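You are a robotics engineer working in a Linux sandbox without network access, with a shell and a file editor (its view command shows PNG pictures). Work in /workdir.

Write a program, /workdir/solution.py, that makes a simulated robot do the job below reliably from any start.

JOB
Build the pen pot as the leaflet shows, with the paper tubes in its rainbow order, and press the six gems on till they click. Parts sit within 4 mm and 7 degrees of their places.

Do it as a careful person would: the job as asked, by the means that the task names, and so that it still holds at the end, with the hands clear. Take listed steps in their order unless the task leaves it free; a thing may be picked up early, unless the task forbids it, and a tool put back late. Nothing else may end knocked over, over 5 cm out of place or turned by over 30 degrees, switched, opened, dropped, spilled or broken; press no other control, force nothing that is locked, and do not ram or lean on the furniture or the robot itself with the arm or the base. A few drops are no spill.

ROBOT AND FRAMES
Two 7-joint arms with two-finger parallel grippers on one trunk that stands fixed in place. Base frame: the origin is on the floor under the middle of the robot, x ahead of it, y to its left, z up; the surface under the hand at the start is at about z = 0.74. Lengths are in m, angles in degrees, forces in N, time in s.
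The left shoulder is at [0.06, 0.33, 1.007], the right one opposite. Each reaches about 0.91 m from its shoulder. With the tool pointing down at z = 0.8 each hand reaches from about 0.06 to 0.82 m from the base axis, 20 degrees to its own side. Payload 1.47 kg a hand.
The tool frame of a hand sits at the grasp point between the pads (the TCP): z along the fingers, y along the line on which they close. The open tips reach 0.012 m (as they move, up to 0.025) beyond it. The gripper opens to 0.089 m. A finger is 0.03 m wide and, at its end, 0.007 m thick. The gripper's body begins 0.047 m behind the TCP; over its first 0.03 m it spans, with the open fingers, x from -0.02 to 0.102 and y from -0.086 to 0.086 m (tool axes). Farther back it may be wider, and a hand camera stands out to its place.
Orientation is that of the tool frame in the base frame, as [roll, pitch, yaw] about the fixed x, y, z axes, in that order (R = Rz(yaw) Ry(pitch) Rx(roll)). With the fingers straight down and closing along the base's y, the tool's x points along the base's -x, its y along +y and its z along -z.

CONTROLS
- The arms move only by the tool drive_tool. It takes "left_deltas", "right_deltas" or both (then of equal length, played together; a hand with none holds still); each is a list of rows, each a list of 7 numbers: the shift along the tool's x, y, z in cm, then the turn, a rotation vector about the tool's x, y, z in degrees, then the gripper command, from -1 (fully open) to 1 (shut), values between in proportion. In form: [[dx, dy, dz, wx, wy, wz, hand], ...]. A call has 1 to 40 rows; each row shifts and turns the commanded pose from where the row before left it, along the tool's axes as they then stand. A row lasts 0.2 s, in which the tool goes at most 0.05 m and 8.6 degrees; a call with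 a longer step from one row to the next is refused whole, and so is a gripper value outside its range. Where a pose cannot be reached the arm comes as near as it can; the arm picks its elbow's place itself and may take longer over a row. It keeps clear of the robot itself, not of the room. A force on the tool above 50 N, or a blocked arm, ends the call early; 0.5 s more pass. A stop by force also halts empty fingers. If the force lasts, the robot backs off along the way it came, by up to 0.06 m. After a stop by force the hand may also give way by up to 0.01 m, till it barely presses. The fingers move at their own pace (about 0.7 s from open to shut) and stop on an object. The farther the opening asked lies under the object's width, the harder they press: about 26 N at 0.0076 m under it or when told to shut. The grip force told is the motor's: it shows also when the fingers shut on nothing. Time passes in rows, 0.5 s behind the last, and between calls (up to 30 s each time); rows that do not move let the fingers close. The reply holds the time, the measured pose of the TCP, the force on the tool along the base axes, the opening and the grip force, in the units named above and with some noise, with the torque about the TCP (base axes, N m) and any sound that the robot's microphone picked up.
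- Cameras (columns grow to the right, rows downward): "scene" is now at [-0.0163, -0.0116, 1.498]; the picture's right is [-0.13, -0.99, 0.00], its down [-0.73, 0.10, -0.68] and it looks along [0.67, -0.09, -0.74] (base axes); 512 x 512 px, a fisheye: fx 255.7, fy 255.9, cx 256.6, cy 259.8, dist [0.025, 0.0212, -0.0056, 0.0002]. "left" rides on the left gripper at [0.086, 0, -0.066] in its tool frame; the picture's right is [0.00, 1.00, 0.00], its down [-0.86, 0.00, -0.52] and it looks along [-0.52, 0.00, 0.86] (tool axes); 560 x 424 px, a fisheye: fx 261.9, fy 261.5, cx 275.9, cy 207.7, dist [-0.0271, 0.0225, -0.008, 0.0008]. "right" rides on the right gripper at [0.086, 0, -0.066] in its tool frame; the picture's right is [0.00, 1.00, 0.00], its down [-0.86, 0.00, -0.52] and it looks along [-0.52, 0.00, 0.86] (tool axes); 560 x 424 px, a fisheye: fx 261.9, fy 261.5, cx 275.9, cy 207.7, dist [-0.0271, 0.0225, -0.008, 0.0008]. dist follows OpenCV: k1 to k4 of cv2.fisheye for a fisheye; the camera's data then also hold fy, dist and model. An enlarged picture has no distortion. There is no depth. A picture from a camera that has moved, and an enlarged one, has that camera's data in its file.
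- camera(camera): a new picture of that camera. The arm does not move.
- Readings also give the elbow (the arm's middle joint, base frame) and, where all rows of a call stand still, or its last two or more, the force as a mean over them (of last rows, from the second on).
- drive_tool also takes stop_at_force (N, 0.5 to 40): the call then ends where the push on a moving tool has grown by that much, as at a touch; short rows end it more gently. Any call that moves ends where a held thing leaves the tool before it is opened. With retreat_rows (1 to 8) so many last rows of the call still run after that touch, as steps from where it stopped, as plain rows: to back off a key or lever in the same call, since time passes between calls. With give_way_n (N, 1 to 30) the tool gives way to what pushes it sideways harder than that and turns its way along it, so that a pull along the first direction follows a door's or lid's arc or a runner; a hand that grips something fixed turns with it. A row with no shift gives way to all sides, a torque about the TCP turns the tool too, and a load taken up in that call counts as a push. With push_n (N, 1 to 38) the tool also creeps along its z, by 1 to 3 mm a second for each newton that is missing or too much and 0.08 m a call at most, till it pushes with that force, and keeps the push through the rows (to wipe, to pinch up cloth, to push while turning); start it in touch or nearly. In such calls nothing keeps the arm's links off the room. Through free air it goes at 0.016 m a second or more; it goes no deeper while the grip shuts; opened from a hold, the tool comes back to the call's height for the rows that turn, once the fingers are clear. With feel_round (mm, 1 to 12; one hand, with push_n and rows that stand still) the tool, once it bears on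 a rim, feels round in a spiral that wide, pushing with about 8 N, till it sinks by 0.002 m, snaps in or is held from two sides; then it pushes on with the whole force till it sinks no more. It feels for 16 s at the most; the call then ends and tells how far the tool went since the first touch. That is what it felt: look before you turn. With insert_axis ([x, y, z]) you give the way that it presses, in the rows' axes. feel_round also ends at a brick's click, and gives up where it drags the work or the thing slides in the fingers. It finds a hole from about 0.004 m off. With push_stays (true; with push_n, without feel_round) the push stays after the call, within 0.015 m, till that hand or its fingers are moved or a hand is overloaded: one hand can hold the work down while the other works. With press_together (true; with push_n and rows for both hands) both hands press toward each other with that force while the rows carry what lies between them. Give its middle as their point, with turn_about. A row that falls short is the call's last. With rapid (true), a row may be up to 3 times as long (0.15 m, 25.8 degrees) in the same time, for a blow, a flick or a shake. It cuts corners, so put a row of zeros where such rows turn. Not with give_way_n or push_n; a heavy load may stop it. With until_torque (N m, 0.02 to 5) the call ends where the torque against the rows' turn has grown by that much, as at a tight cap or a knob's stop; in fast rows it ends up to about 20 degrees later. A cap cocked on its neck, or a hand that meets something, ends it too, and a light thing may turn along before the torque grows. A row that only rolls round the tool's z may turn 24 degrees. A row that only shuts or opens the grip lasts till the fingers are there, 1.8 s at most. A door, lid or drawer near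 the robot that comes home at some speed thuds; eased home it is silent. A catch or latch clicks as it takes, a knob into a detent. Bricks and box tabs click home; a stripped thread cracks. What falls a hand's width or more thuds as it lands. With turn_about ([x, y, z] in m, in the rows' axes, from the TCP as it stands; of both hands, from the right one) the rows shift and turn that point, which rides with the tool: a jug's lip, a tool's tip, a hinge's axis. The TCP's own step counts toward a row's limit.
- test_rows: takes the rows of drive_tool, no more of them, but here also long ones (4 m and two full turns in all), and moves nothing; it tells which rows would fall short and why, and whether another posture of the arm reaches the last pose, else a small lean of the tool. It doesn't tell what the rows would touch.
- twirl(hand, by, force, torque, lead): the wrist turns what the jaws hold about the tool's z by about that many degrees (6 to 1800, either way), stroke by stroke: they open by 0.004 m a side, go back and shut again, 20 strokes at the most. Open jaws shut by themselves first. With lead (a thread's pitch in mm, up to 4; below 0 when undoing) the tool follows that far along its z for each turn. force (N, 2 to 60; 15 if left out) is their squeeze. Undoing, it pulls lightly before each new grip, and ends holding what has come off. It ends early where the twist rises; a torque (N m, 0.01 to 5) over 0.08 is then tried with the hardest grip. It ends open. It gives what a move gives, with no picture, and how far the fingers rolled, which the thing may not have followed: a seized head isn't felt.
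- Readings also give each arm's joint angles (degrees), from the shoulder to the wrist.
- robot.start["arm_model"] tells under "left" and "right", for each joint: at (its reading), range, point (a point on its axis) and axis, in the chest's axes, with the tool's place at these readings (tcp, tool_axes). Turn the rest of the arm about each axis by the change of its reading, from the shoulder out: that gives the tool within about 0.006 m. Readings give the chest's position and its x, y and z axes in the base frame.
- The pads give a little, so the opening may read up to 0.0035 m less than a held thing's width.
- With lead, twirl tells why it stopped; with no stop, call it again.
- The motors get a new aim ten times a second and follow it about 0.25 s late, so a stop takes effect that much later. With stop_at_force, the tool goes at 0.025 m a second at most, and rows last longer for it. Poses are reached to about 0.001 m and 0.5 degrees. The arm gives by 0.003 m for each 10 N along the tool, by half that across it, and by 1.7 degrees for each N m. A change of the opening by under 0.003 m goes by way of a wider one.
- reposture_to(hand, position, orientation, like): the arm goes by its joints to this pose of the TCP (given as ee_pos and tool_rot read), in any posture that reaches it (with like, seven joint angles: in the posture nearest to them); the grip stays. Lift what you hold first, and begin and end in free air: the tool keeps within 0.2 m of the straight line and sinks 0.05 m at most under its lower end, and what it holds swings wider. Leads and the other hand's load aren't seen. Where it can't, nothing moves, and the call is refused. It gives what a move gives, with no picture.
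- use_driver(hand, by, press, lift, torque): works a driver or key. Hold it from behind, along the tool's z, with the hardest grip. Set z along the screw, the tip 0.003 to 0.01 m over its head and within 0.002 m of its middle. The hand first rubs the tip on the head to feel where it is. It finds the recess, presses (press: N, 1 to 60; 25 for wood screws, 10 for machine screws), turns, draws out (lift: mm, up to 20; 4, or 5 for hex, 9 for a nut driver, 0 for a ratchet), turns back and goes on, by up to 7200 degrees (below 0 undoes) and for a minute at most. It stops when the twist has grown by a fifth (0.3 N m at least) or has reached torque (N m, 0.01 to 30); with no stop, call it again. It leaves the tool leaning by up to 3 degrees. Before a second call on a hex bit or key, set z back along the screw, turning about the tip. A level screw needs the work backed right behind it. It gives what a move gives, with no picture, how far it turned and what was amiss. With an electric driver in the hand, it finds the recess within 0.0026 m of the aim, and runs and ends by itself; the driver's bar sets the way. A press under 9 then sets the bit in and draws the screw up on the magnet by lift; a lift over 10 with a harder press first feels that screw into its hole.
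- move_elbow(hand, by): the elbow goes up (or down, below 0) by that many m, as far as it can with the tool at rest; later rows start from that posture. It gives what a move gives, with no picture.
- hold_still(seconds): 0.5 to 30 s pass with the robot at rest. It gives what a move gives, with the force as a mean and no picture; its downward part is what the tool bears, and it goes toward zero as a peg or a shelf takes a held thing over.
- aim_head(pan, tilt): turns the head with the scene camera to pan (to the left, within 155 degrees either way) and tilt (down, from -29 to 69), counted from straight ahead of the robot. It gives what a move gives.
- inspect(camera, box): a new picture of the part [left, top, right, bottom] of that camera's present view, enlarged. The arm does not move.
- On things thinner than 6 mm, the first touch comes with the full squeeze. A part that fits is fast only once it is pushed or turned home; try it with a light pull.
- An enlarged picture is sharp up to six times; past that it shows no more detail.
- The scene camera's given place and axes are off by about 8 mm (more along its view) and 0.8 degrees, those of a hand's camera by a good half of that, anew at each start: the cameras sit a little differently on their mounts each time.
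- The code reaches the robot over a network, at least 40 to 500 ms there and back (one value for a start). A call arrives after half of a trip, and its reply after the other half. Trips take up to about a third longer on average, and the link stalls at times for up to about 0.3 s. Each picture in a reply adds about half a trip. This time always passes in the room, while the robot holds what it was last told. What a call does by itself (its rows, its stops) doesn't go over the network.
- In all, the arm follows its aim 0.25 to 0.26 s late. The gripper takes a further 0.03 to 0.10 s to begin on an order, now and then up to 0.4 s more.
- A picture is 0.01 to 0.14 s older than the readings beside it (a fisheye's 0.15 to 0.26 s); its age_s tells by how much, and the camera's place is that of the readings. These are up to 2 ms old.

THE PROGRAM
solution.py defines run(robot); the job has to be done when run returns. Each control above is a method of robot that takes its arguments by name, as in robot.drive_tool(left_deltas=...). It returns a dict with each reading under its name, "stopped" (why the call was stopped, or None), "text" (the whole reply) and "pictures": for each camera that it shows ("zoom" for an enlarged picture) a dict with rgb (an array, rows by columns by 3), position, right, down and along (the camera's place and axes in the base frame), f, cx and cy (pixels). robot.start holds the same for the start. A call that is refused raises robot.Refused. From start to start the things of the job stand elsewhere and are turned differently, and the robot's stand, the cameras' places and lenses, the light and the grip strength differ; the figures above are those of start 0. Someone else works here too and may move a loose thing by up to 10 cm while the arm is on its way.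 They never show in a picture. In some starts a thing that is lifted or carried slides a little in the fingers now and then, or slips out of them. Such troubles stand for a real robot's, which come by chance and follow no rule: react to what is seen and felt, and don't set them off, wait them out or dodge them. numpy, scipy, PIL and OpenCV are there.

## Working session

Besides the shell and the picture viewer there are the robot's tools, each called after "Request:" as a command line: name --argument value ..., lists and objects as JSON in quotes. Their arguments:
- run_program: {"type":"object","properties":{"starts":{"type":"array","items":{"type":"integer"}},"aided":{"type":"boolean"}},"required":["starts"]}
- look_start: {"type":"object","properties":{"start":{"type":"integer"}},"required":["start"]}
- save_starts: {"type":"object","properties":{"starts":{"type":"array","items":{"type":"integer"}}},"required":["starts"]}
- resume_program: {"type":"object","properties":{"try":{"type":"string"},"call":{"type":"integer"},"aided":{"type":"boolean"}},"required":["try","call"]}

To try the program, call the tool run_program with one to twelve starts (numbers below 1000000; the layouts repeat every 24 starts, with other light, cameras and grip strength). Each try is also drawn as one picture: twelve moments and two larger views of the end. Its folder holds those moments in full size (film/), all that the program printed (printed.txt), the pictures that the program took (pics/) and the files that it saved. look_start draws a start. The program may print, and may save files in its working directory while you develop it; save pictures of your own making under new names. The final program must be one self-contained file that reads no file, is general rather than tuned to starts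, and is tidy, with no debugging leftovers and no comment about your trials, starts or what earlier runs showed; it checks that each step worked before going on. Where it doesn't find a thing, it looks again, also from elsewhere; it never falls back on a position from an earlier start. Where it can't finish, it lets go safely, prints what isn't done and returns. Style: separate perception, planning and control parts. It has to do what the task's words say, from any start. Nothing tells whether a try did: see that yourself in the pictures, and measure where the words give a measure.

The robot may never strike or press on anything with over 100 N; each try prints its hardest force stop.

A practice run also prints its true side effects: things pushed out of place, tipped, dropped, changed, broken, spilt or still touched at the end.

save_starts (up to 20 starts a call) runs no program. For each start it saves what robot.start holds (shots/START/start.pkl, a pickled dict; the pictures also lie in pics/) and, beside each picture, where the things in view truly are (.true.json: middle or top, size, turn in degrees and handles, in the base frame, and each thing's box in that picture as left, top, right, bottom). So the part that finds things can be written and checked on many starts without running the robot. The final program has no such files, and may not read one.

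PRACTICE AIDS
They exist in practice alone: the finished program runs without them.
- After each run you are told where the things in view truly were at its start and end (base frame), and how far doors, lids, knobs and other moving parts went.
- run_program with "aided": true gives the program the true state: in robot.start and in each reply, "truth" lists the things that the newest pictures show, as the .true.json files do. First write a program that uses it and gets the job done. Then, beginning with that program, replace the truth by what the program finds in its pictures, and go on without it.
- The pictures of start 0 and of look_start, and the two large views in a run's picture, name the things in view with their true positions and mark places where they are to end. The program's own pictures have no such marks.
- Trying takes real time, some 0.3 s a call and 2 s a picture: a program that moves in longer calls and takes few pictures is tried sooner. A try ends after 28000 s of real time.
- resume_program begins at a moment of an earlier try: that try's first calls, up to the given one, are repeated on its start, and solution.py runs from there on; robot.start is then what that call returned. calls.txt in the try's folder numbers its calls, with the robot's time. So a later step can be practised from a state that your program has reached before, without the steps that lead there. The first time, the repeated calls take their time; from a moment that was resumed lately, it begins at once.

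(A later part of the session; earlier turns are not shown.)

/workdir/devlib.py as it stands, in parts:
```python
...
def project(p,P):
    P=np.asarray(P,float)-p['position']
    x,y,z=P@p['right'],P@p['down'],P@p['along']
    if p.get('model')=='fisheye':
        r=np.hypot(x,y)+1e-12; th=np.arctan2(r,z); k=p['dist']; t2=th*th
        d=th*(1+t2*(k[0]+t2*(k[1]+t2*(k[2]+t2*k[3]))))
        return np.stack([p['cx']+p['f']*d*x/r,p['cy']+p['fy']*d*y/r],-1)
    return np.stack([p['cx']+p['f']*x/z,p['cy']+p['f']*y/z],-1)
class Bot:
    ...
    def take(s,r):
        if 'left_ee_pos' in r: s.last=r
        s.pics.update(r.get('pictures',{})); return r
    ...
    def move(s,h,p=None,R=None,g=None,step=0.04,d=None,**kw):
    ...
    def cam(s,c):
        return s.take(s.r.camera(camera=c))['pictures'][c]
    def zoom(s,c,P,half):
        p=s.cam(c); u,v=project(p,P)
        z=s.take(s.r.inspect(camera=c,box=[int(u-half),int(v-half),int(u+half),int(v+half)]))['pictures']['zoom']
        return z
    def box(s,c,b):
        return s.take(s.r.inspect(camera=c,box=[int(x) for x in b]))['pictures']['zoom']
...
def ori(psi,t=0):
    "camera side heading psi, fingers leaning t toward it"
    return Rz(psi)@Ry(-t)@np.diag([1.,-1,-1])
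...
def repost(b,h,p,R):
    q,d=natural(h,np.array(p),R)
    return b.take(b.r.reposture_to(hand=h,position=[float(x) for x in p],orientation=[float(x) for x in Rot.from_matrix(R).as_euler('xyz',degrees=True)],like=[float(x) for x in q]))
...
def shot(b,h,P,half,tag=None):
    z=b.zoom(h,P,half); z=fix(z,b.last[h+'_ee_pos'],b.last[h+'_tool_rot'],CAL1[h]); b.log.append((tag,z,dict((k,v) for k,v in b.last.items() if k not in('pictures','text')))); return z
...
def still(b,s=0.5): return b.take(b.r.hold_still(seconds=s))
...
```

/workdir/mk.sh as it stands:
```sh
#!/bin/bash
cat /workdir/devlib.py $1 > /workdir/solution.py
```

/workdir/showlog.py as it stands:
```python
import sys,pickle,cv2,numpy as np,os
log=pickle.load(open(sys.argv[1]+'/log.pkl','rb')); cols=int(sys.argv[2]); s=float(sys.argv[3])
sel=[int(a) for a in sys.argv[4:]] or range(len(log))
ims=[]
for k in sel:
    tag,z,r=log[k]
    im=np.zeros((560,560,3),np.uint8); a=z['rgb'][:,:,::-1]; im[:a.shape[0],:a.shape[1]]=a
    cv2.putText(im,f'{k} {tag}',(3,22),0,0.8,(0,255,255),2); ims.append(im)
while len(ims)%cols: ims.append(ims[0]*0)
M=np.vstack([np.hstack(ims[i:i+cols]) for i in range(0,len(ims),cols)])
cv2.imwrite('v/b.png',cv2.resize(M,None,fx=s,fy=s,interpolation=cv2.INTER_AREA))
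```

View /workdir/v/b.png

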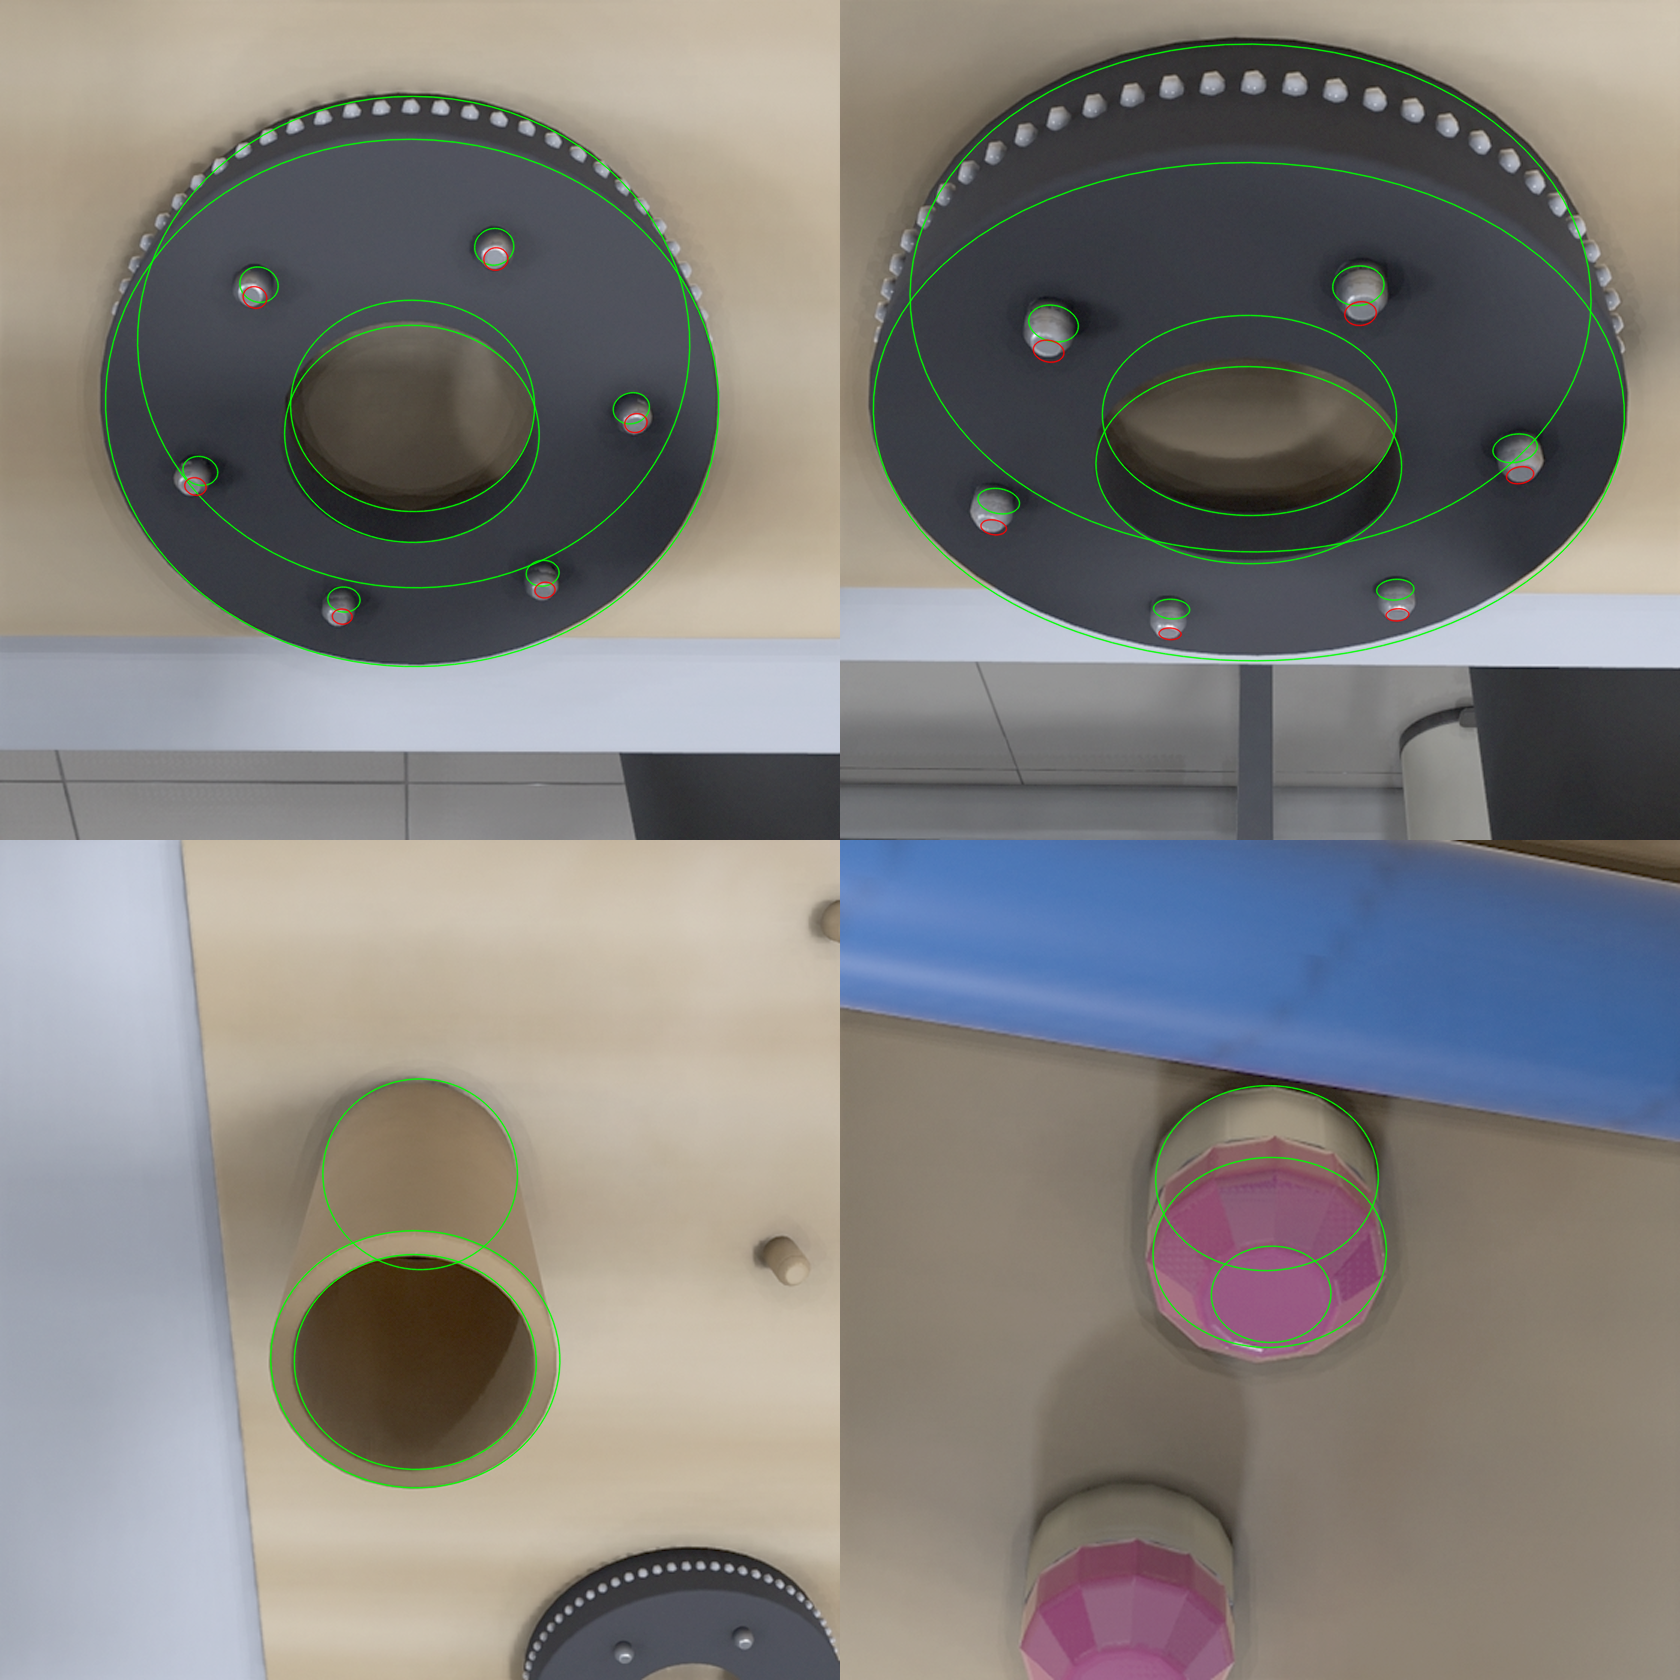

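```bash
cd /workdir; cat > t6.py <<'E'
def run(robot):
    b=Bot(robot)
    for h,s in(('left',1),('right',-1)):
        r=repost(b,h,[0.26,s*0.45,1.1],ori(s*-15,20))
    b.take(robot.aim_head(pan=0,tilt=52))
    p=b.cam('scene'); b.log.append(('raw',p,{}))
    for y0,y1 in((0.6,0.1),(0.25,-0.25),(-0.1,-0.6)):
        uv=project(p,np.array([[x,y,0.74] for x in(0.28,0.92) for y in (y0,y1)]))
        z=b.box('scene',[*uv.min(0),*uv.max(0)]); b.log.append(('tile',z,{}))
    for h in ('left','right'):
        b.log.append((h,b.cam(h),dict((k,v) for k,v in b.last.items() if k not in('pictures','text'))))
    pickle.dump(b.log,open('log.pkl','wb'))
E
./mk.sh t6.py
```

```text
(no output)
```

Request:
run_program --starts '[0,2,3,6,7,10,29,35]'

```text
start 0: the program ran to its end; ended at 7 s after 9 calls; force stops 0; side effects: none; picture: runs/008_start0/film.png
truly, at the start (base frame, m): paper tube middle [0.69, 0.1, 0.795], turned -90.0 degrees; paper tube middle [0.69, -0.245, 0.795], turned -90.0 degrees; paper tube middle [0.76, 0.035, 0.795], turned -90.0 degrees; paper tube middle [0.76, -0.31, 0.795], turned -90.0 degrees; paper tube middle [0.76, 0.165, 0.795], turned -90.0 degrees; paper tube middle [0.69, -0.375, 0.795], turned -90.0 degrees; paper tube middle [0.76, -0.245, 0.795], turned -90.0 degrees; paper tube middle [0.76, 0.1, 0.795], turned -90.0 degrees; paper tube middle [0.69, -0.31, 0.795], turned -90.0 degrees; paper tube middle [0.69, 0.035, 0.795], turned -90.0 degrees; paper tube middle [0.76, -0.375, 0.795], turned -90.0 degrees; paper tube middle [0.69, 0.165, 0.795], turned -90.0 degrees; card liner middle [0.676, 0.254, 0.795], turned -178.0 degrees; stud collar middle [0.793, 0.245, 0.76], turned -180.0 degrees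; press-on gem middle [0.649, -0.369, 0.754], turned -109.0 degrees; press-on gem middle [0.568, -0.419, 0.754], turned -146.0 degrees
truly, at the end (base frame, m): paper tube middle [0.69, 0.1, 0.795], turned -90.0 degrees; paper tube middle [0.69, -0.245, 0.795], turned -90.0 degrees; paper tube middle [0.76, 0.035, 0.795], turned -90.0 degrees; paper tube middle [0.76, -0.31, 0.795], turned -90.0 degrees; paper tube middle [0.76, 0.165, 0.795], turned -90.0 degrees; paper tube middle [0.69, -0.375, 0.795], turned -90.0 degrees; paper tube middle [0.76, -0.245, 0.795], turned -90.0 degrees; paper tube middle [0.76, 0.1, 0.795], turned -90.0 degrees; paper tube middle [0.69, -0.31, 0.795], turned -90.0 degrees; paper tube middle [0.69, 0.035, 0.795], turned -90.0 degrees; paper tube middle [0.76, -0.375, 0.795], turned -90.0 degrees; paper tube middle [0.69, 0.165, 0.795], turned -90.0 degrees; card liner middle [0.676, 0.254, 0.795], turned -178.0 degrees; stud collar middle [0.793, 0.245, 0.76], turned -180.0 degrees; press-on gem middle [0.649, -0.369, 0.754], turned -109.0 degrees; press-on gem middle [0.568, -0.419, 0.754], turned -146.0 degrees

start 2: the program ran to its end; ended at 10 s after 9 calls; force stops 0; side effects: none; picture: runs/008_start2/film.png
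truly, at the start (base frame, m): paper tube middle [0.64, 0.15, 0.795], turned -90.0 degrees; paper tube middle [0.64, -0.195, 0.795], turned -90.0 degrees; paper tube middle [0.71, 0.085, 0.795], turned -90.0 degrees; paper tube middle [0.71, -0.26, 0.795], turned -90.0 degrees; paper tube middle [0.71, 0.215, 0.795], turned -90.0 degrees; paper tube middle [0.64, -0.325, 0.795], turned -90.0 degrees; paper tube middle [0.71, -0.195, 0.795], turned -90.0 degrees; paper tube middle [0.71, 0.15, 0.795], turned -90.0 degrees; paper tube middle [0.64, -0.26, 0.795], turned -90.0 degrees; paper tube middle [0.64, 0.085, 0.795], turned -90.0 degrees; paper tube middle [0.71, -0.325, 0.795], turned -90.0 degrees; paper tube middle [0.64, 0.215, 0.795], turned -90.0 degrees; card liner middle [0.469, -0.036, 0.795], turned -66.0 degrees; stud collar middle [0.47, 0.124, 0.76], turned 5.0 degrees; press-on gem middle [0.661, -0.377, 0.754], turned -53.0 degrees; press-on gem middle [0.533, 0.009, 0.754], turned 80.0 degrees
truly, at the end (base frame, m): paper tube middle [0.64, 0.15, 0.795], turned -90.0 degrees; paper tube middle [0.64, -0.195, 0.795], turned -90.0 degrees; paper tube middle [0.71, 0.085, 0.795], turned -90.0 degrees; paper tube middle [0.71, -0.26, 0.795], turned -90.0 degrees; paper tube middle [0.71, 0.215, 0.795], turned -90.0 degrees; paper tube middle [0.64, -0.325, 0.795], turned -90.0 degrees; paper tube middle [0.71, -0.195, 0.795], turned -90.0 degrees; paper tube middle [0.71, 0.15, 0.795], turned -90.0 degrees; paper tube middle [0.64, -0.26, 0.795], turned -90.0 degrees; paper tube middle [0.64, 0.085, 0.795], turned -90.0 degrees; paper tube middle [0.71, -0.325, 0.795], turned -90.0 degrees; paper tube middle [0.64, 0.215, 0.795], turned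 -90.0 degrees; card liner middle [0.469, -0.036, 0.795], turned -66.0 degrees; stud collar middle [0.47, 0.124, 0.76], turned 5.0 degrees; press-on gem middle [0.661, -0.377, 0.754], turned -53.0 degrees; press-on gem middle [0.533, 0.009, 0.754], turned 80.0 degrees

start 3: the program ran to its end; ended at 9 s after 9 calls; force stops 0; side effects: none; picture: runs/008_start3/film.png
truly, at the start (base frame, m): paper tube middle [0.69, 0.25, 0.795], turned -90.0 degrees; paper tube middle [0.69, -0.095, 0.795], turned -90.0 degrees; paper tube middle [0.76, 0.185, 0.795], turned -90.0 degrees; paper tube middle [0.76, -0.16, 0.795], turned -90.0 degrees; paper tube middle [0.76, 0.315, 0.795], turned -90.0 degrees; paper tube middle [0.69, -0.225, 0.795], turned -90.0 degrees; paper tube middle [0.76, -0.095, 0.795], turned -90.0 degrees; paper tube middle [0.76, 0.25, 0.795], turned -90.0 degrees; paper tube middle [0.69, -0.16, 0.795], turned -90.0 degrees; paper tube middle [0.69, 0.185, 0.795], turned -90.0 degrees; paper tube middle [0.76, -0.225, 0.795], turned -90.0 degrees; paper tube middle [0.69, 0.315, 0.795], turned -90.0 degrees; card liner middle [0.57, 0.264, 0.795], turned -126.0 degrees; stud collar middle [0.531, 0.058, 0.76], turned 126.0 degrees; press-on gem middle [0.491, -0.277, 0.746], turned 162.0 degrees; press-on gem middle [0.713, -0.307, 0.754], turned 41.0 degrees
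truly, at the end (base frame, m): paper tube middle [0.69, 0.25, 0.795], turned -90.0 degrees; paper tube middle [0.69, -0.095, 0.795], turned -90.0 degrees; paper tube middle [0.76, 0.185, 0.795], turned -90.0 degrees; paper tube middle [0.76, -0.16, 0.795], turned -90.0 degrees; paper tube middle [0.76, 0.315, 0.795], turned -90.0 degrees; paper tube middle [0.69, -0.225, 0.795], turned -90.0 degrees; paper tube middle [0.76, -0.095, 0.795], turned -90.0 degrees; paper tube middle [0.76, 0.25, 0.795], turned -90.0 degrees; paper tube middle [0.69, -0.16, 0.795], turned -90.0 degrees; paper tube middle [0.69, 0.185, 0.795], turned -90.0 degrees; paper tube middle [0.76, -0.225, 0.795], turned -90.0 degrees; paper tube middle [0.69, 0.315, 0.795], turned -90.0 degrees; card liner middle [0.57, 0.264, 0.795], turned -126.0 degrees; stud collar middle [0.531, 0.058, 0.76], turned 126.0 degrees; press-on gem middle [0.491, -0.277, 0.746], turned 162.0 degrees; press-on gem middle [0.713, -0.307, 0.754], turned 41.0 degrees

start 6: the program ran to its end; ended at 7 s after 9 calls; force stops 0; side effects: none; picture: runs/008_start6/film.png
truly, at the start (base frame, m): paper tube middle [0.59, 0.25, 0.795], turned -90.0 degrees; paper tube middle [0.59, -0.095, 0.795], turned -90.0 degrees; paper tube middle [0.66, 0.185, 0.795], turned -90.0 degrees; paper tube middle [0.66, -0.16, 0.795], turned -90.0 degrees; paper tube middle [0.66, 0.315, 0.795], turned -90.0 degrees; paper tube middle [0.59, -0.225, 0.795], turned -90.0 degrees; paper tube middle [0.66, -0.095, 0.795], turned -90.0 degrees; paper tube middle [0.66, 0.25, 0.795], turned -90.0 degrees; paper tube middle [0.59, -0.16, 0.795], turned -90.0 degrees; paper tube middle [0.59, 0.185, 0.795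], turned -90.0 degrees; paper tube middle [0.66, -0.225, 0.795], turned -90.0 degrees; paper tube middle [0.59, 0.315, 0.795], turned -90.0 degrees; card liner middle [0.539, 0.409, 0.795], turned 161.0 degrees; stud collar middle [0.751, 0.33, 0.757], turned -91.0 degrees; press-on gem middle [0.672, 0.042, 0.754], turned 64.0 degrees; press-on gem middle [0.529, 0.154, 0.754], turned 92.0 degrees
truly, at the end (base frame, m): paper tube middle [0.59, 0.25, 0.795], turned -90.0 degrees; paper tube middle [0.59, -0.095, 0.795], turned -90.0 degrees; paper tube middle [0.66, 0.185, 0.795], turned -90.0 degrees; paper tube middle [0.66, -0.16, 0.795], turned -90.0 degrees; paper tube middle [0.66, 0.315, 0.795], turned -90.0 degrees; paper tube middle [0.59, -0.225, 0.795], turned -90.0 degrees; paper tube middle [0.66, -0.095, 0.795], turned -90.0 degrees; paper tube middle [0.66, 0.25, 0.795], turned -90.0 degrees; paper tube middle [0.59, -0.16, 0.795], turned -90.0 degrees; paper tube middle [0.59, 0.185, 0.795], turned -90.0 degrees; paper tube middle [0.66, -0.225, 0.795], turned -90.0 degrees; paper tube middle [0.59, 0.315, 0.795], turned -90.0 degrees; card liner middle [0.539, 0.409, 0.795], turned 161.0 degrees; stud collar middle [0.751, 0.33, 0.757], turned -91.0 degrees; press-on gem middle [0.672, 0.042, 0.754], turned 64.0 degrees; press-on gem middle [0.529, 0.154, 0.754], turned 92.0 degrees

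start 7: the program ran to its end; ended at 8 s after 9 calls; force stops 0; side effects: none; picture: runs/008_start7/film.png
truly, at the start (base frame, m): paper tube middle [0.54, 0.15, 0.795], turned -90.0 degrees; paper tube middle [0.54, -0.195, 0.795], turned -90.0 degrees; paper tube middle [0.61, 0.085, 0.795], turned -90.0 degrees; paper tube middle [0.61, -0.26, 0.795], turned -90.0 degrees; paper tube middle [0.61, 0.215, 0.795], turned -90.0 degrees; paper tube middle [0.54, -0.325, 0.795], turned -90.0 degrees; paper tube middle [0.61, -0.195, 0.795], turned -90.0 degrees; paper tube middle [0.61, 0.15, 0.795], turned -90.0 degrees; paper tube middle [0.54, -0.26, 0.795], turned -90.0 degrees; paper tube middle [0.54, 0.085, 0.795], turned -90.0 degrees; paper tube middle [0.61, -0.325, 0.795], turned -90.0 degrees; paper tube middle [0.54, 0.215, 0.795], turned -90.0 degrees; card liner middle [0.444, 0.142, 0.795], turned 66.0 degrees; stud collar middle [0.456, 0.271, 0.76], turned -18.0 degrees; press-on gem middle [0.328, -0.124, 0.746], turned 115.0 degrees; press-on gem middle [0.527, -0.144, 0.754], turned -84.0 degrees
truly, at the end (base frame, m): paper tube middle [0.54, 0.15, 0.795], turned -90.0 degrees; paper tube middle [0.54, -0.195, 0.795], turned -90.0 degrees; paper tube middle [0.61, 0.085, 0.795], turned -90.0 degrees; paper tube middle [0.61, -0.26, 0.795], turned -90.0 degrees; paper tube middle [0.61, 0.215, 0.795], turned -90.0 degrees; paper tube middle [0.54, -0.325, 0.795], turned -90.0 degrees; paper tube middle [0.61, -0.195, 0.795], turned -90.0 degrees; paper tube middle [0.61, 0.15, 0.795], turned -90.0 degrees; paper tube middle [0.54, -0.26, 0.795], turned -90.0 degrees; paper tube middle [0.54, 0.085, 0.795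], turned -90.0 degrees; paper tube middle [0.61, -0.325, 0.795], turned -90.0 degrees; paper tube middle [0.54, 0.215, 0.795], turned -90.0 degrees; card liner middle [0.444, 0.142, 0.795], turned 66.0 degrees; stud collar middle [0.456, 0.271, 0.76], turned -18.0 degrees; press-on gem middle [0.328, -0.124, 0.746], turned 115.0 degrees; press-on gem middle [0.527, -0.144, 0.754], turned -84.0 degrees

start 10: the program ran to its end; ended at 10 s after 9 calls; force stops 0; side effects: none; picture: runs/008_start10/film.png
truly, at the start (base frame, m): paper tube middle [0.54, 0.1, 0.795], turned -90.0 degrees; paper tube middle [0.54, -0.245, 0.795], turned -90.0 degrees; paper tube middle [0.61, 0.035, 0.795], turned -90.0 degrees; paper tube middle [0.61, -0.31, 0.795], turned -90.0 degrees; paper tube middle [0.61, 0.165, 0.795], turned -90.0 degrees; paper tube middle [0.54, -0.375, 0.795], turned -90.0 degrees; paper tube middle [0.61, -0.245, 0.795], turned -90.0 degrees; paper tube middle [0.61, 0.1, 0.795], turned -90.0 degrees; paper tube middle [0.54, -0.31, 0.795], turned -90.0 degrees; paper tube middle [0.54, 0.035, 0.795], turned -90.0 degrees; paper tube middle [0.61, -0.375, 0.795], turned -90.0 degrees; paper tube middle [0.54, 0.165, 0.795], turned -90.0 degrees; card liner middle [0.42, -0.025, 0.795], turned -40.0 degrees; stud collar middle [0.474, 0.103, 0.76], turned -94.0 degrees; press-on gem middle [0.702, -0.395, 0.746], turned -86.0 degrees; press-on gem middle [0.437, -0.278, 0.754], turned 71.0 degrees
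truly, at the end (base frame, m): paper tube middle [0.54, 0.1, 0.795], turned -90.0 degrees; paper tube middle [0.54, -0.245, 0.795], turned -90.0 degrees; paper tube middle [0.61, 0.035, 0.795], turned -90.0 degrees; paper tube middle [0.61, -0.31, 0.795], turned -90.0 degrees; paper tube middle [0.61, 0.165, 0.795], turned -90.0 degrees; paper tube middle [0.54, -0.375, 0.795], turned -90.0 degrees; paper tube middle [0.61, -0.245, 0.795], turned -90.0 degrees; paper tube middle [0.61, 0.1, 0.795], turned -90.0 degrees; paper tube middle [0.54, -0.31, 0.795], turned -90.0 degrees; paper tube middle [0.54, 0.035, 0.795], turned -90.0 degrees; paper tube middle [0.61, -0.375, 0.795], turned -90.0 degrees; paper tube middle [0.54, 0.165, 0.795], turned -90.0 degrees; card liner middle [0.42, -0.025, 0.795], turned -40.0 degrees; stud collar middle [0.474, 0.103, 0.76], turned -94.0 degrees; press-on gem middle [0.702, -0.395, 0.746], turned -86.0 degrees; press-on gem middle [0.437, -0.278, 0.754], turned 71.0 degrees

start 29: the program ran to its end; ended at 11 s after 9 calls; force stops 0; side effects: none; picture: runs/008_start29/film.png
truly, at the start (base frame, m): paper tube middle [0.69, 0.25, 0.795], turned -90.0 degrees; paper tube middle [0.69, -0.095, 0.795], turned -90.0 degrees; paper tube middle [0.76, 0.185, 0.795], turned -90.0 degrees; paper tube middle [0.76, -0.16, 0.795], turned -90.0 degrees; paper tube middle [0.76, 0.315, 0.795], turned -90.0 degrees; paper tube middle [0.69, -0.225, 0.795], turned -90.0 degrees; paper tube middle [0.76, -0.095, 0.795], turned -90.0 degrees; paper tube middle [0.76, 0.25, 0.795], turned -90.0 degrees; paper tube middle [0.69, -0.16, 0.795], turned -90.0 degrees; paper tube middle [0.69, 0.185,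 0.795], turned -90.0 degrees; paper tube middle [0.76, -0.225, 0.795], turned -90.0 degrees; paper tube middle [0.69, 0.315, 0.795], turned -90.0 degrees; card liner middle [0.635, 0.193, 0.795], turned 99.0 degrees; stud collar middle [0.551, 0.107, 0.76], turned 5.0 degrees; press-on gem middle [0.69, -0.029, 0.754], turned 125.0 degrees; press-on gem middle [0.512, -0.171, 0.754], turned 154.0 degrees
truly, at the end (base frame, m): paper tube middle [0.69, 0.25, 0.795], turned -90.0 degrees; paper tube middle [0.69, -0.095, 0.795], turned -90.0 degrees; paper tube middle [0.76, 0.185, 0.795], turned -90.0 degrees; paper tube middle [0.76, -0.16, 0.795], turned -90.0 degrees; paper tube middle [0.76, 0.315, 0.795], turned -90.0 degrees; paper tube middle [0.69, -0.225, 0.795], turned -90.0 degrees; paper tube middle [0.76, -0.095, 0.795], turned -90.0 degrees; paper tube middle [0.76, 0.25, 0.795], turned -90.0 degrees; paper tube middle [0.69, -0.16, 0.795], turned -90.0 degrees; paper tube middle [0.69, 0.185, 0.795], turned -90.0 degrees; paper tube middle [0.76, -0.225, 0.795], turned -90.0 degrees; paper tube middle [0.69, 0.315, 0.795], turned -90.0 degrees; card liner middle [0.635, 0.193, 0.795], turned 99.0 degrees; stud collar middle [0.551, 0.107, 0.76], turned 5.0 degrees; press-on gem middle [0.69, -0.029, 0.754], turned 125.0 degrees; press-on gem middle [0.512, -0.171, 0.754], turned 154.0 degrees

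start 35: the program ran to its end; ended at 9 s after 9 calls; force stops 0; side effects: none; picture: runs/008_start35/film.png
truly, at the start (base frame, m): paper tube middle [0.59, 0.2, 0.795], turned -90.0 degrees; paper tube middle [0.59, -0.145, 0.795], turned -90.0 degrees; paper tube middle [0.66, 0.135, 0.795], turned -90.0 degrees; paper tube middle [0.66, -0.21, 0.795], turned -90.0 degrees; paper tube middle [0.66, 0.265, 0.795], turned -90.0 degrees; paper tube middle [0.59, -0.275, 0.795], turned -90.0 degrees; paper tube middle [0.66, -0.145, 0.795], turned -90.0 degrees; paper tube middle [0.66, 0.2, 0.795], turned -90.0 degrees; paper tube middle [0.59, -0.21, 0.795], turned -90.0 degrees; paper tube middle [0.59, 0.135, 0.795], turned -90.0 degrees; paper tube middle [0.66, -0.275, 0.795], turned -90.0 degrees; paper tube middle [0.59, 0.265, 0.795], turned -90.0 degrees; card liner middle [0.692, -0.04, 0.795], turned -175.0 degrees; stud collar middle [0.439, 0.127, 0.76], turned 174.0 degrees; press-on gem middle [0.692, 0.08, 0.754], turned -144.0 degrees; press-on gem middle [0.616, -0.078, 0.754], turned -179.0 degrees
truly, at the end (base frame, m): paper tube middle [0.59, 0.2, 0.795], turned -90.0 degrees; paper tube middle [0.59, -0.145, 0.795], turned -90.0 degrees; paper tube middle [0.66, 0.135, 0.795], turned -90.0 degrees; paper tube middle [0.66, -0.21, 0.795], turned -90.0 degrees; paper tube middle [0.66, 0.265, 0.795], turned -90.0 degrees; paper tube middle [0.59, -0.275, 0.795], turned -90.0 degrees; paper tube middle [0.66, -0.145, 0.795], turned -90.0 degrees; paper tube middle [0.66, 0.2, 0.795], turned -90.0 degrees; paper tube middle [0.59, -0.21, 0.795], turned -90.0 degrees; paper tube middle [0.59, 0.135, 0.795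], turned -90.0 degrees; paper tube middle [0.66, -0.275, 0.795], turned -90.0 degrees; paper tube middle [0.59, 0.265, 0.795], turned -90.0 degrees; card liner middle [0.692, -0.04, 0.795], turned -175.0 degrees; stud collar middle [0.439, 0.127, 0.76], turned 174.0 degrees; press-on gem middle [0.692, 0.08, 0.754], turned -144.0 degrees; press-on gem middle [0.616, -0.078, 0.754], turned -179.0 degrees
```

```bash
cd /workdir; for d in $(ls -d runs/* | tail -8); do a=$(stat -c %Y $d/solution.py); b=$(stat -c %Y $d); echo $d $a real $((b-a)) $(tail -1 $d/calls.txt); done; python3 - <<'E'
import glob,pickle,cv2,numpy as np
rows=[]
for d in sorted(glob.glob('runs/*'))[-8:]:
    log=pickle.load(open(d+'/log.pkl','rb'))
    ims=[]
    for tag,z,r in log[1:4]:
        im=np.zeros((512,512,3),np.uint8);a=z['rgb'][:,:,::-1];im[:a.shape[0],:a.shape[1]]=a;ims.append(im)
    rows.append(np.hstack(ims))
print([ (z['rgb'].shape,z['f']) for t,z,r in log])
M=np.hstack([np.vstack(rows[:4]),np.vstack(rows[4:])])
cv2.imwrite('v/b.png',cv2.resize(M,None,fx=.6,fy=.6,interpolation=cv2.INTER_AREA))
E
```

```text
runs/008_start0 1797962645 real 37 9 7.4 s camera
runs/008_start10 1797962685 real 33 9 10.1 s camera
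runs/008_start2 1797962643 real 37 9 9.5 s camera
runs/008_start29 1797962684 real 32 9 10.3 s camera
runs/008_start3 1797962683 real 31 9 8.4 s camera
runs/008_start35 1797962645 real 38 9 8.8 s camera
runs/008_start6 1797962685 real 30 9 6.8 s camera
runs/008_start7 1797962645 real 37 9 8.0 s camera
[((512, 512, 3), 255.7), ((512, 512, 3), 737.8), ((512, 512, 3), 795.8), ((512, 512, 3), 737.2), ((424, 560, 3), 261.9), ((424, 560, 3), 261.9)]
```

View /workdir/v/b.png

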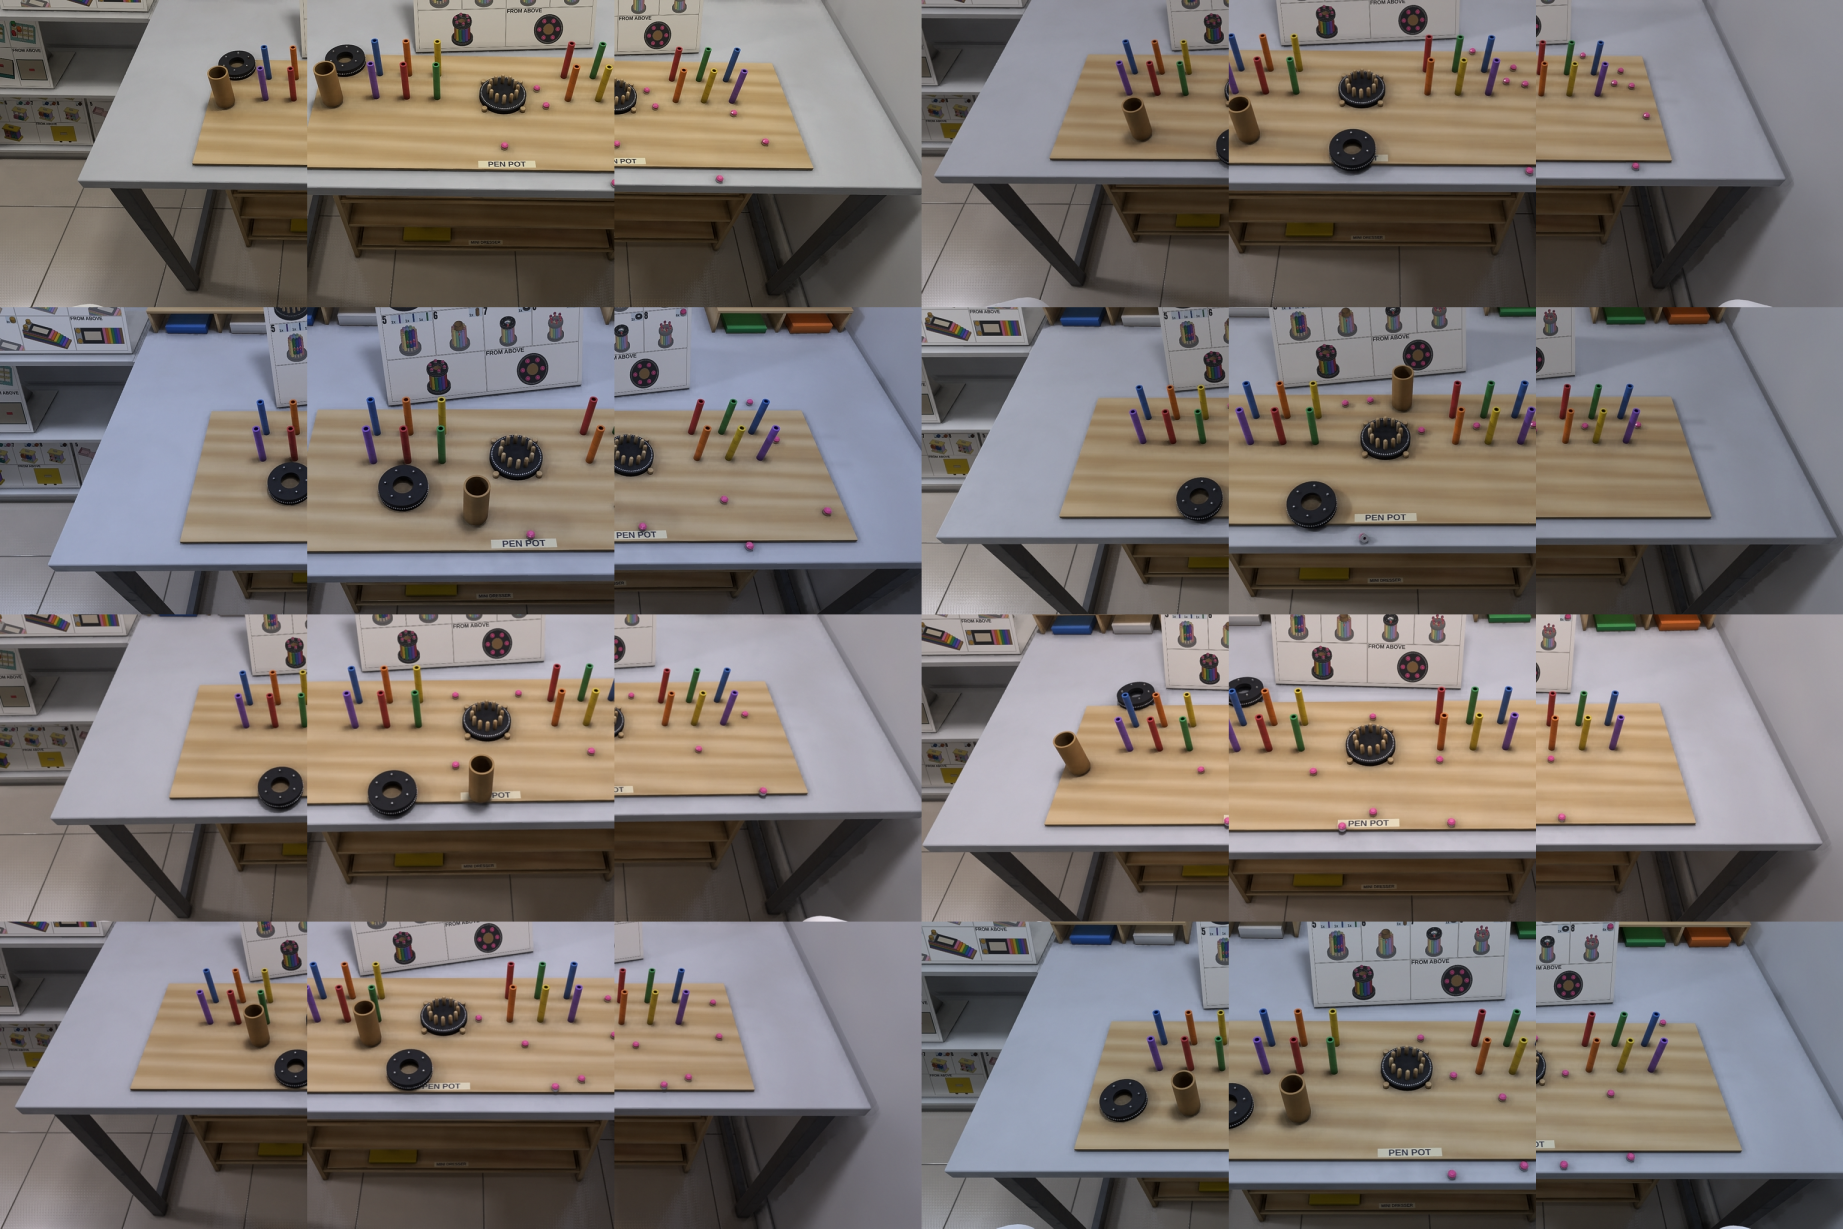

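```bash
cd /workdir; python3 - <<'E'
from devlib import *
import glob,json
base={0:(.695,-.105),1:(.645,-.055),2:(.645,-.055),3:(.695,.045),4:(.695,-.005),5:(.695,.045),6:(.595,.045),7:(.545,-.055),8:(.545,.045),9:(.695,.045),10:(.545,-.105),11:(.595,-.005)}
out=[]
for s in range(12):
    p=pickle.load(open(f'shots/{s}/start.pkl','rb'))['pictures']['scene']
    for d in glob.glob('runs/008*'):
        if int(d.split('start')[1])%24==s: p=pickle.load(open(d+'/log.pkl','rb'))[2][1]
    bx,by=base[s]
    X,Y=np.meshgrid(bx+.30-np.arange(280)*.00125,by+.3-np.arange(480)*.00125,indexing='ij')
    m=project(p,np.stack([X,Y,X*0+.742],-1)).astype(np.float32)
    im=cv2.remap(p['rgb'][:,:,::-1],m[...,0],m[...,1],cv2.INTER_LINEAR)
    for k in range(7): im[k*40,::4]=(0,0,255)
    for k in range(0,12,2): im[::4,k*40]=(0,0,255)
    cv2.putText(im,str(s),(3,22),0,.8,(0,255,255),2);out.append(im)
cv2.imwrite('v/b.png',np.vstack([np.hstack(out[i:i+3]) for i in range(0,12,3)]))
# triangulate the leaflet's top from start 1
a=json.load(open('runs/002_start1/pics/003_zoom.json'))
def ray(p,u,v): return np.array(p['along'])+np.array(p['right'])*(u-p['cx'])/p['f']+np.array(p['down'])*(v-p['cy'])/p['f']
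P=np.array(a['position'])
for uv in((106,350),(382,314)):
    r=ray(a,*uv);print(P+r*(0.742-P[2])/r[2])
b=json.load(open('runs/003_start1/pics/010_zoom.json'));Q=np.array(b['position']);r2=ray(b,280,560-286)
r1=ray(a,225,131)
t=np.linalg.solve(np.c_[r1[[0,2]],-r2[[0,2]]],(Q-P)[[0,2]]);print(P+t[0]*r1)
E
```

```text
[0.79703867 0.11887402 0.742     ]
[ 0.83745491 -0.29263714  0.742     ]
[ 0.95109028 -0.06603414  1.00413979]
```

View /workdir/v/b.png

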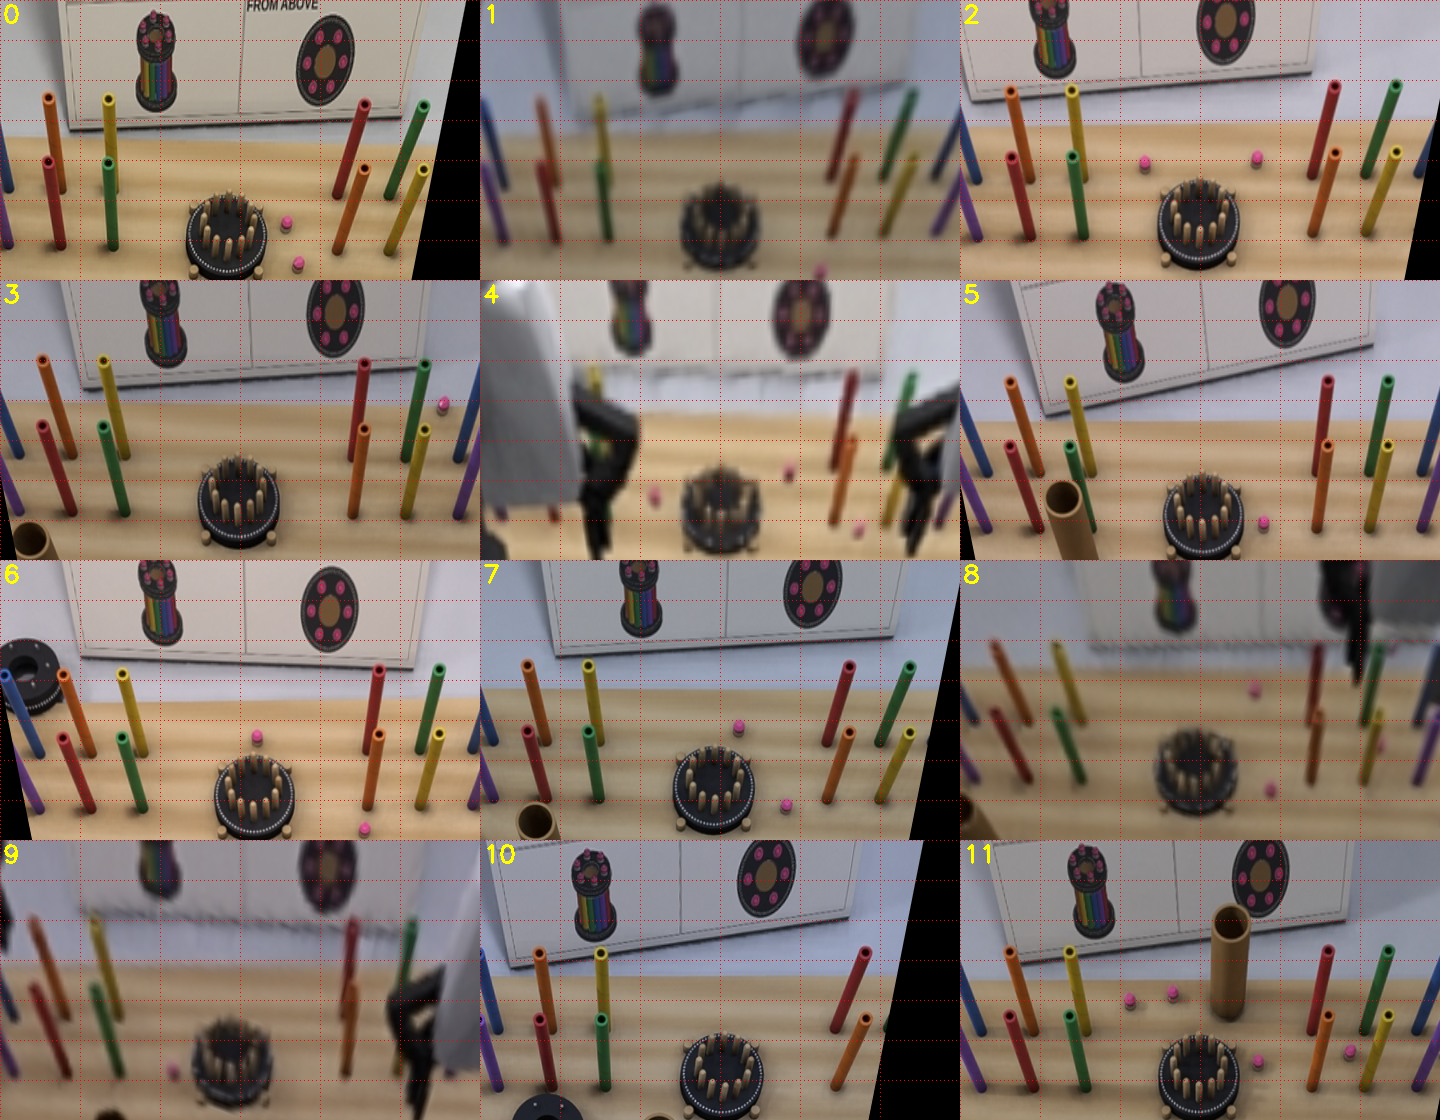

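```bash
cd /workdir; python3 - <<'E'
from devlib import *
p=pickle.load(open('runs/008_start35/log.pkl','rb'))[2][1]
r=np.array(p['along'])+p['right']*(226-p['cx'])/p['f']+p['down']*(386-p['cy'])/p['f'];print(p['position']+r*(.746-p['position'][2])/r[2])
cv2.imwrite('v/a.png',cv2.resize(p['rgb'][356:416,196:256,::-1],None,fx=8,fy=8,interpolation=cv2.INTER_CUBIC))
E
cat > t7.py <<'E'
def run(robot):
    b=Bot(robot); h='right'
    for k,s in(('left',1),('right',-1)):
        r=repost(b,k,[0.26,s*0.45,1.1],ori(s*-15,20))
    b.take(robot.aim_head(pan=0,tilt=52))
    G=np.array([0.385,0.025,0.746])
    shot(b,h,G,40,'park')
    z=b.zoom('scene',G,42); b.log.append(('scene',z,{}))
    for psi,t,d in((45,30,.16),(45,0,.07),(135,0,.07),(-45,0,.07)):
        R=ori(psi,t); p=G+[0,0,d]
        b.move(h,p,R); still(b); shot(b,h,G,47,'gem')
    b.move(h,G+[0,0,.2],ori(45,0))
    G=np.array([0.692,0.08,0.754]); b.move(h,[.26,-.45,1.1],ori(0,20)); h='left'
    b.move(h,G+[-.06,0,.2],ori(-20,30)); still(b); shot(b,h,G,47,'gem')
    b.move(h,G+[-.04,0,.16],ori(-70,15)); still(b); shot(b,h,G,47,'gem')
    pickle.dump(b.log,open('log.pkl','wb'))
E
./mk.sh t7.py
```

```text
[0.36775142 0.03327289 0.746     ]
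```

Request:
run_program --starts '[35]'

```text
start 35: the program ran to its end; ended at 41 s after 33 calls; force stops 0; side effects: none; picture: runs/009_start35/film.png
truly, at the start (base frame, m): paper tube middle [0.59, 0.2, 0.795], turned -90.0 degrees; paper tube middle [0.59, -0.145, 0.795], turned -90.0 degrees; paper tube middle [0.66, 0.135, 0.795], turned -90.0 degrees; paper tube middle [0.66, -0.21, 0.795], turned -90.0 degrees; paper tube middle [0.66, 0.265, 0.795], turned -90.0 degrees; paper tube middle [0.59, -0.275, 0.795], turned -90.0 degrees; paper tube middle [0.66, -0.145, 0.795], turned -90.0 degrees; paper tube middle [0.66, 0.2, 0.795], turned -90.0 degrees; paper tube middle [0.59, -0.21, 0.795], turned -90.0 degrees; paper tube middle [0.59, 0.135, 0.795], turned -90.0 degrees; paper tube middle [0.66, -0.275, 0.795], turned -90.0 degrees; paper tube middle [0.59, 0.265, 0.795], turned -90.0 degrees; card liner middle [0.692, -0.04, 0.795], turned -175.0 degrees; stud collar middle [0.439, 0.127, 0.76], turned 174.0 degrees; press-on gem middle [0.692, 0.08, 0.754], turned -144.0 degrees; press-on gem middle [0.616, -0.078, 0.754], turned -179.0 degrees
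truly, at the end (base frame, m): paper tube middle [0.59, 0.2, 0.795], turned -90.0 degrees; paper tube middle [0.59, -0.145, 0.795], turned -90.0 degrees; paper tube middle [0.66, 0.135, 0.795], turned -90.0 degrees; paper tube middle [0.66, -0.21, 0.795], turned -90.0 degrees; paper tube middle [0.66, 0.265, 0.795], turned -90.0 degrees; paper tube middle [0.59, -0.275, 0.795], turned -90.0 degrees; paper tube middle [0.66, -0.145, 0.795], turned -90.0 degrees; paper tube middle [0.66, 0.2, 0.795], turned -90.0 degrees; paper tube middle [0.59, -0.21, 0.795], turned -90.0 degrees; paper tube middle [0.59, 0.135, 0.795], turned -90.0 degrees; paper tube middle [0.66, -0.275, 0.795], turned -90.0 degrees; paper tube middle [0.59, 0.265, 0.795], turned -90.0 degrees; card liner middle [0.692, -0.04, 0.795], turned -175.0 degrees; stud collar middle [0.439, 0.127, 0.76], turned 174.0 degrees; press-on gem middle [0.692, 0.08, 0.754], turned -144.0 degrees; press-on gem middle [0.616, -0.078, 0.754], turned -179.0 degrees
```

```bash
cd /workdir; d=$(ls -d runs/* | tail -1); python3 showlog.py $d 4 0.8
```

```text
(no output)
```

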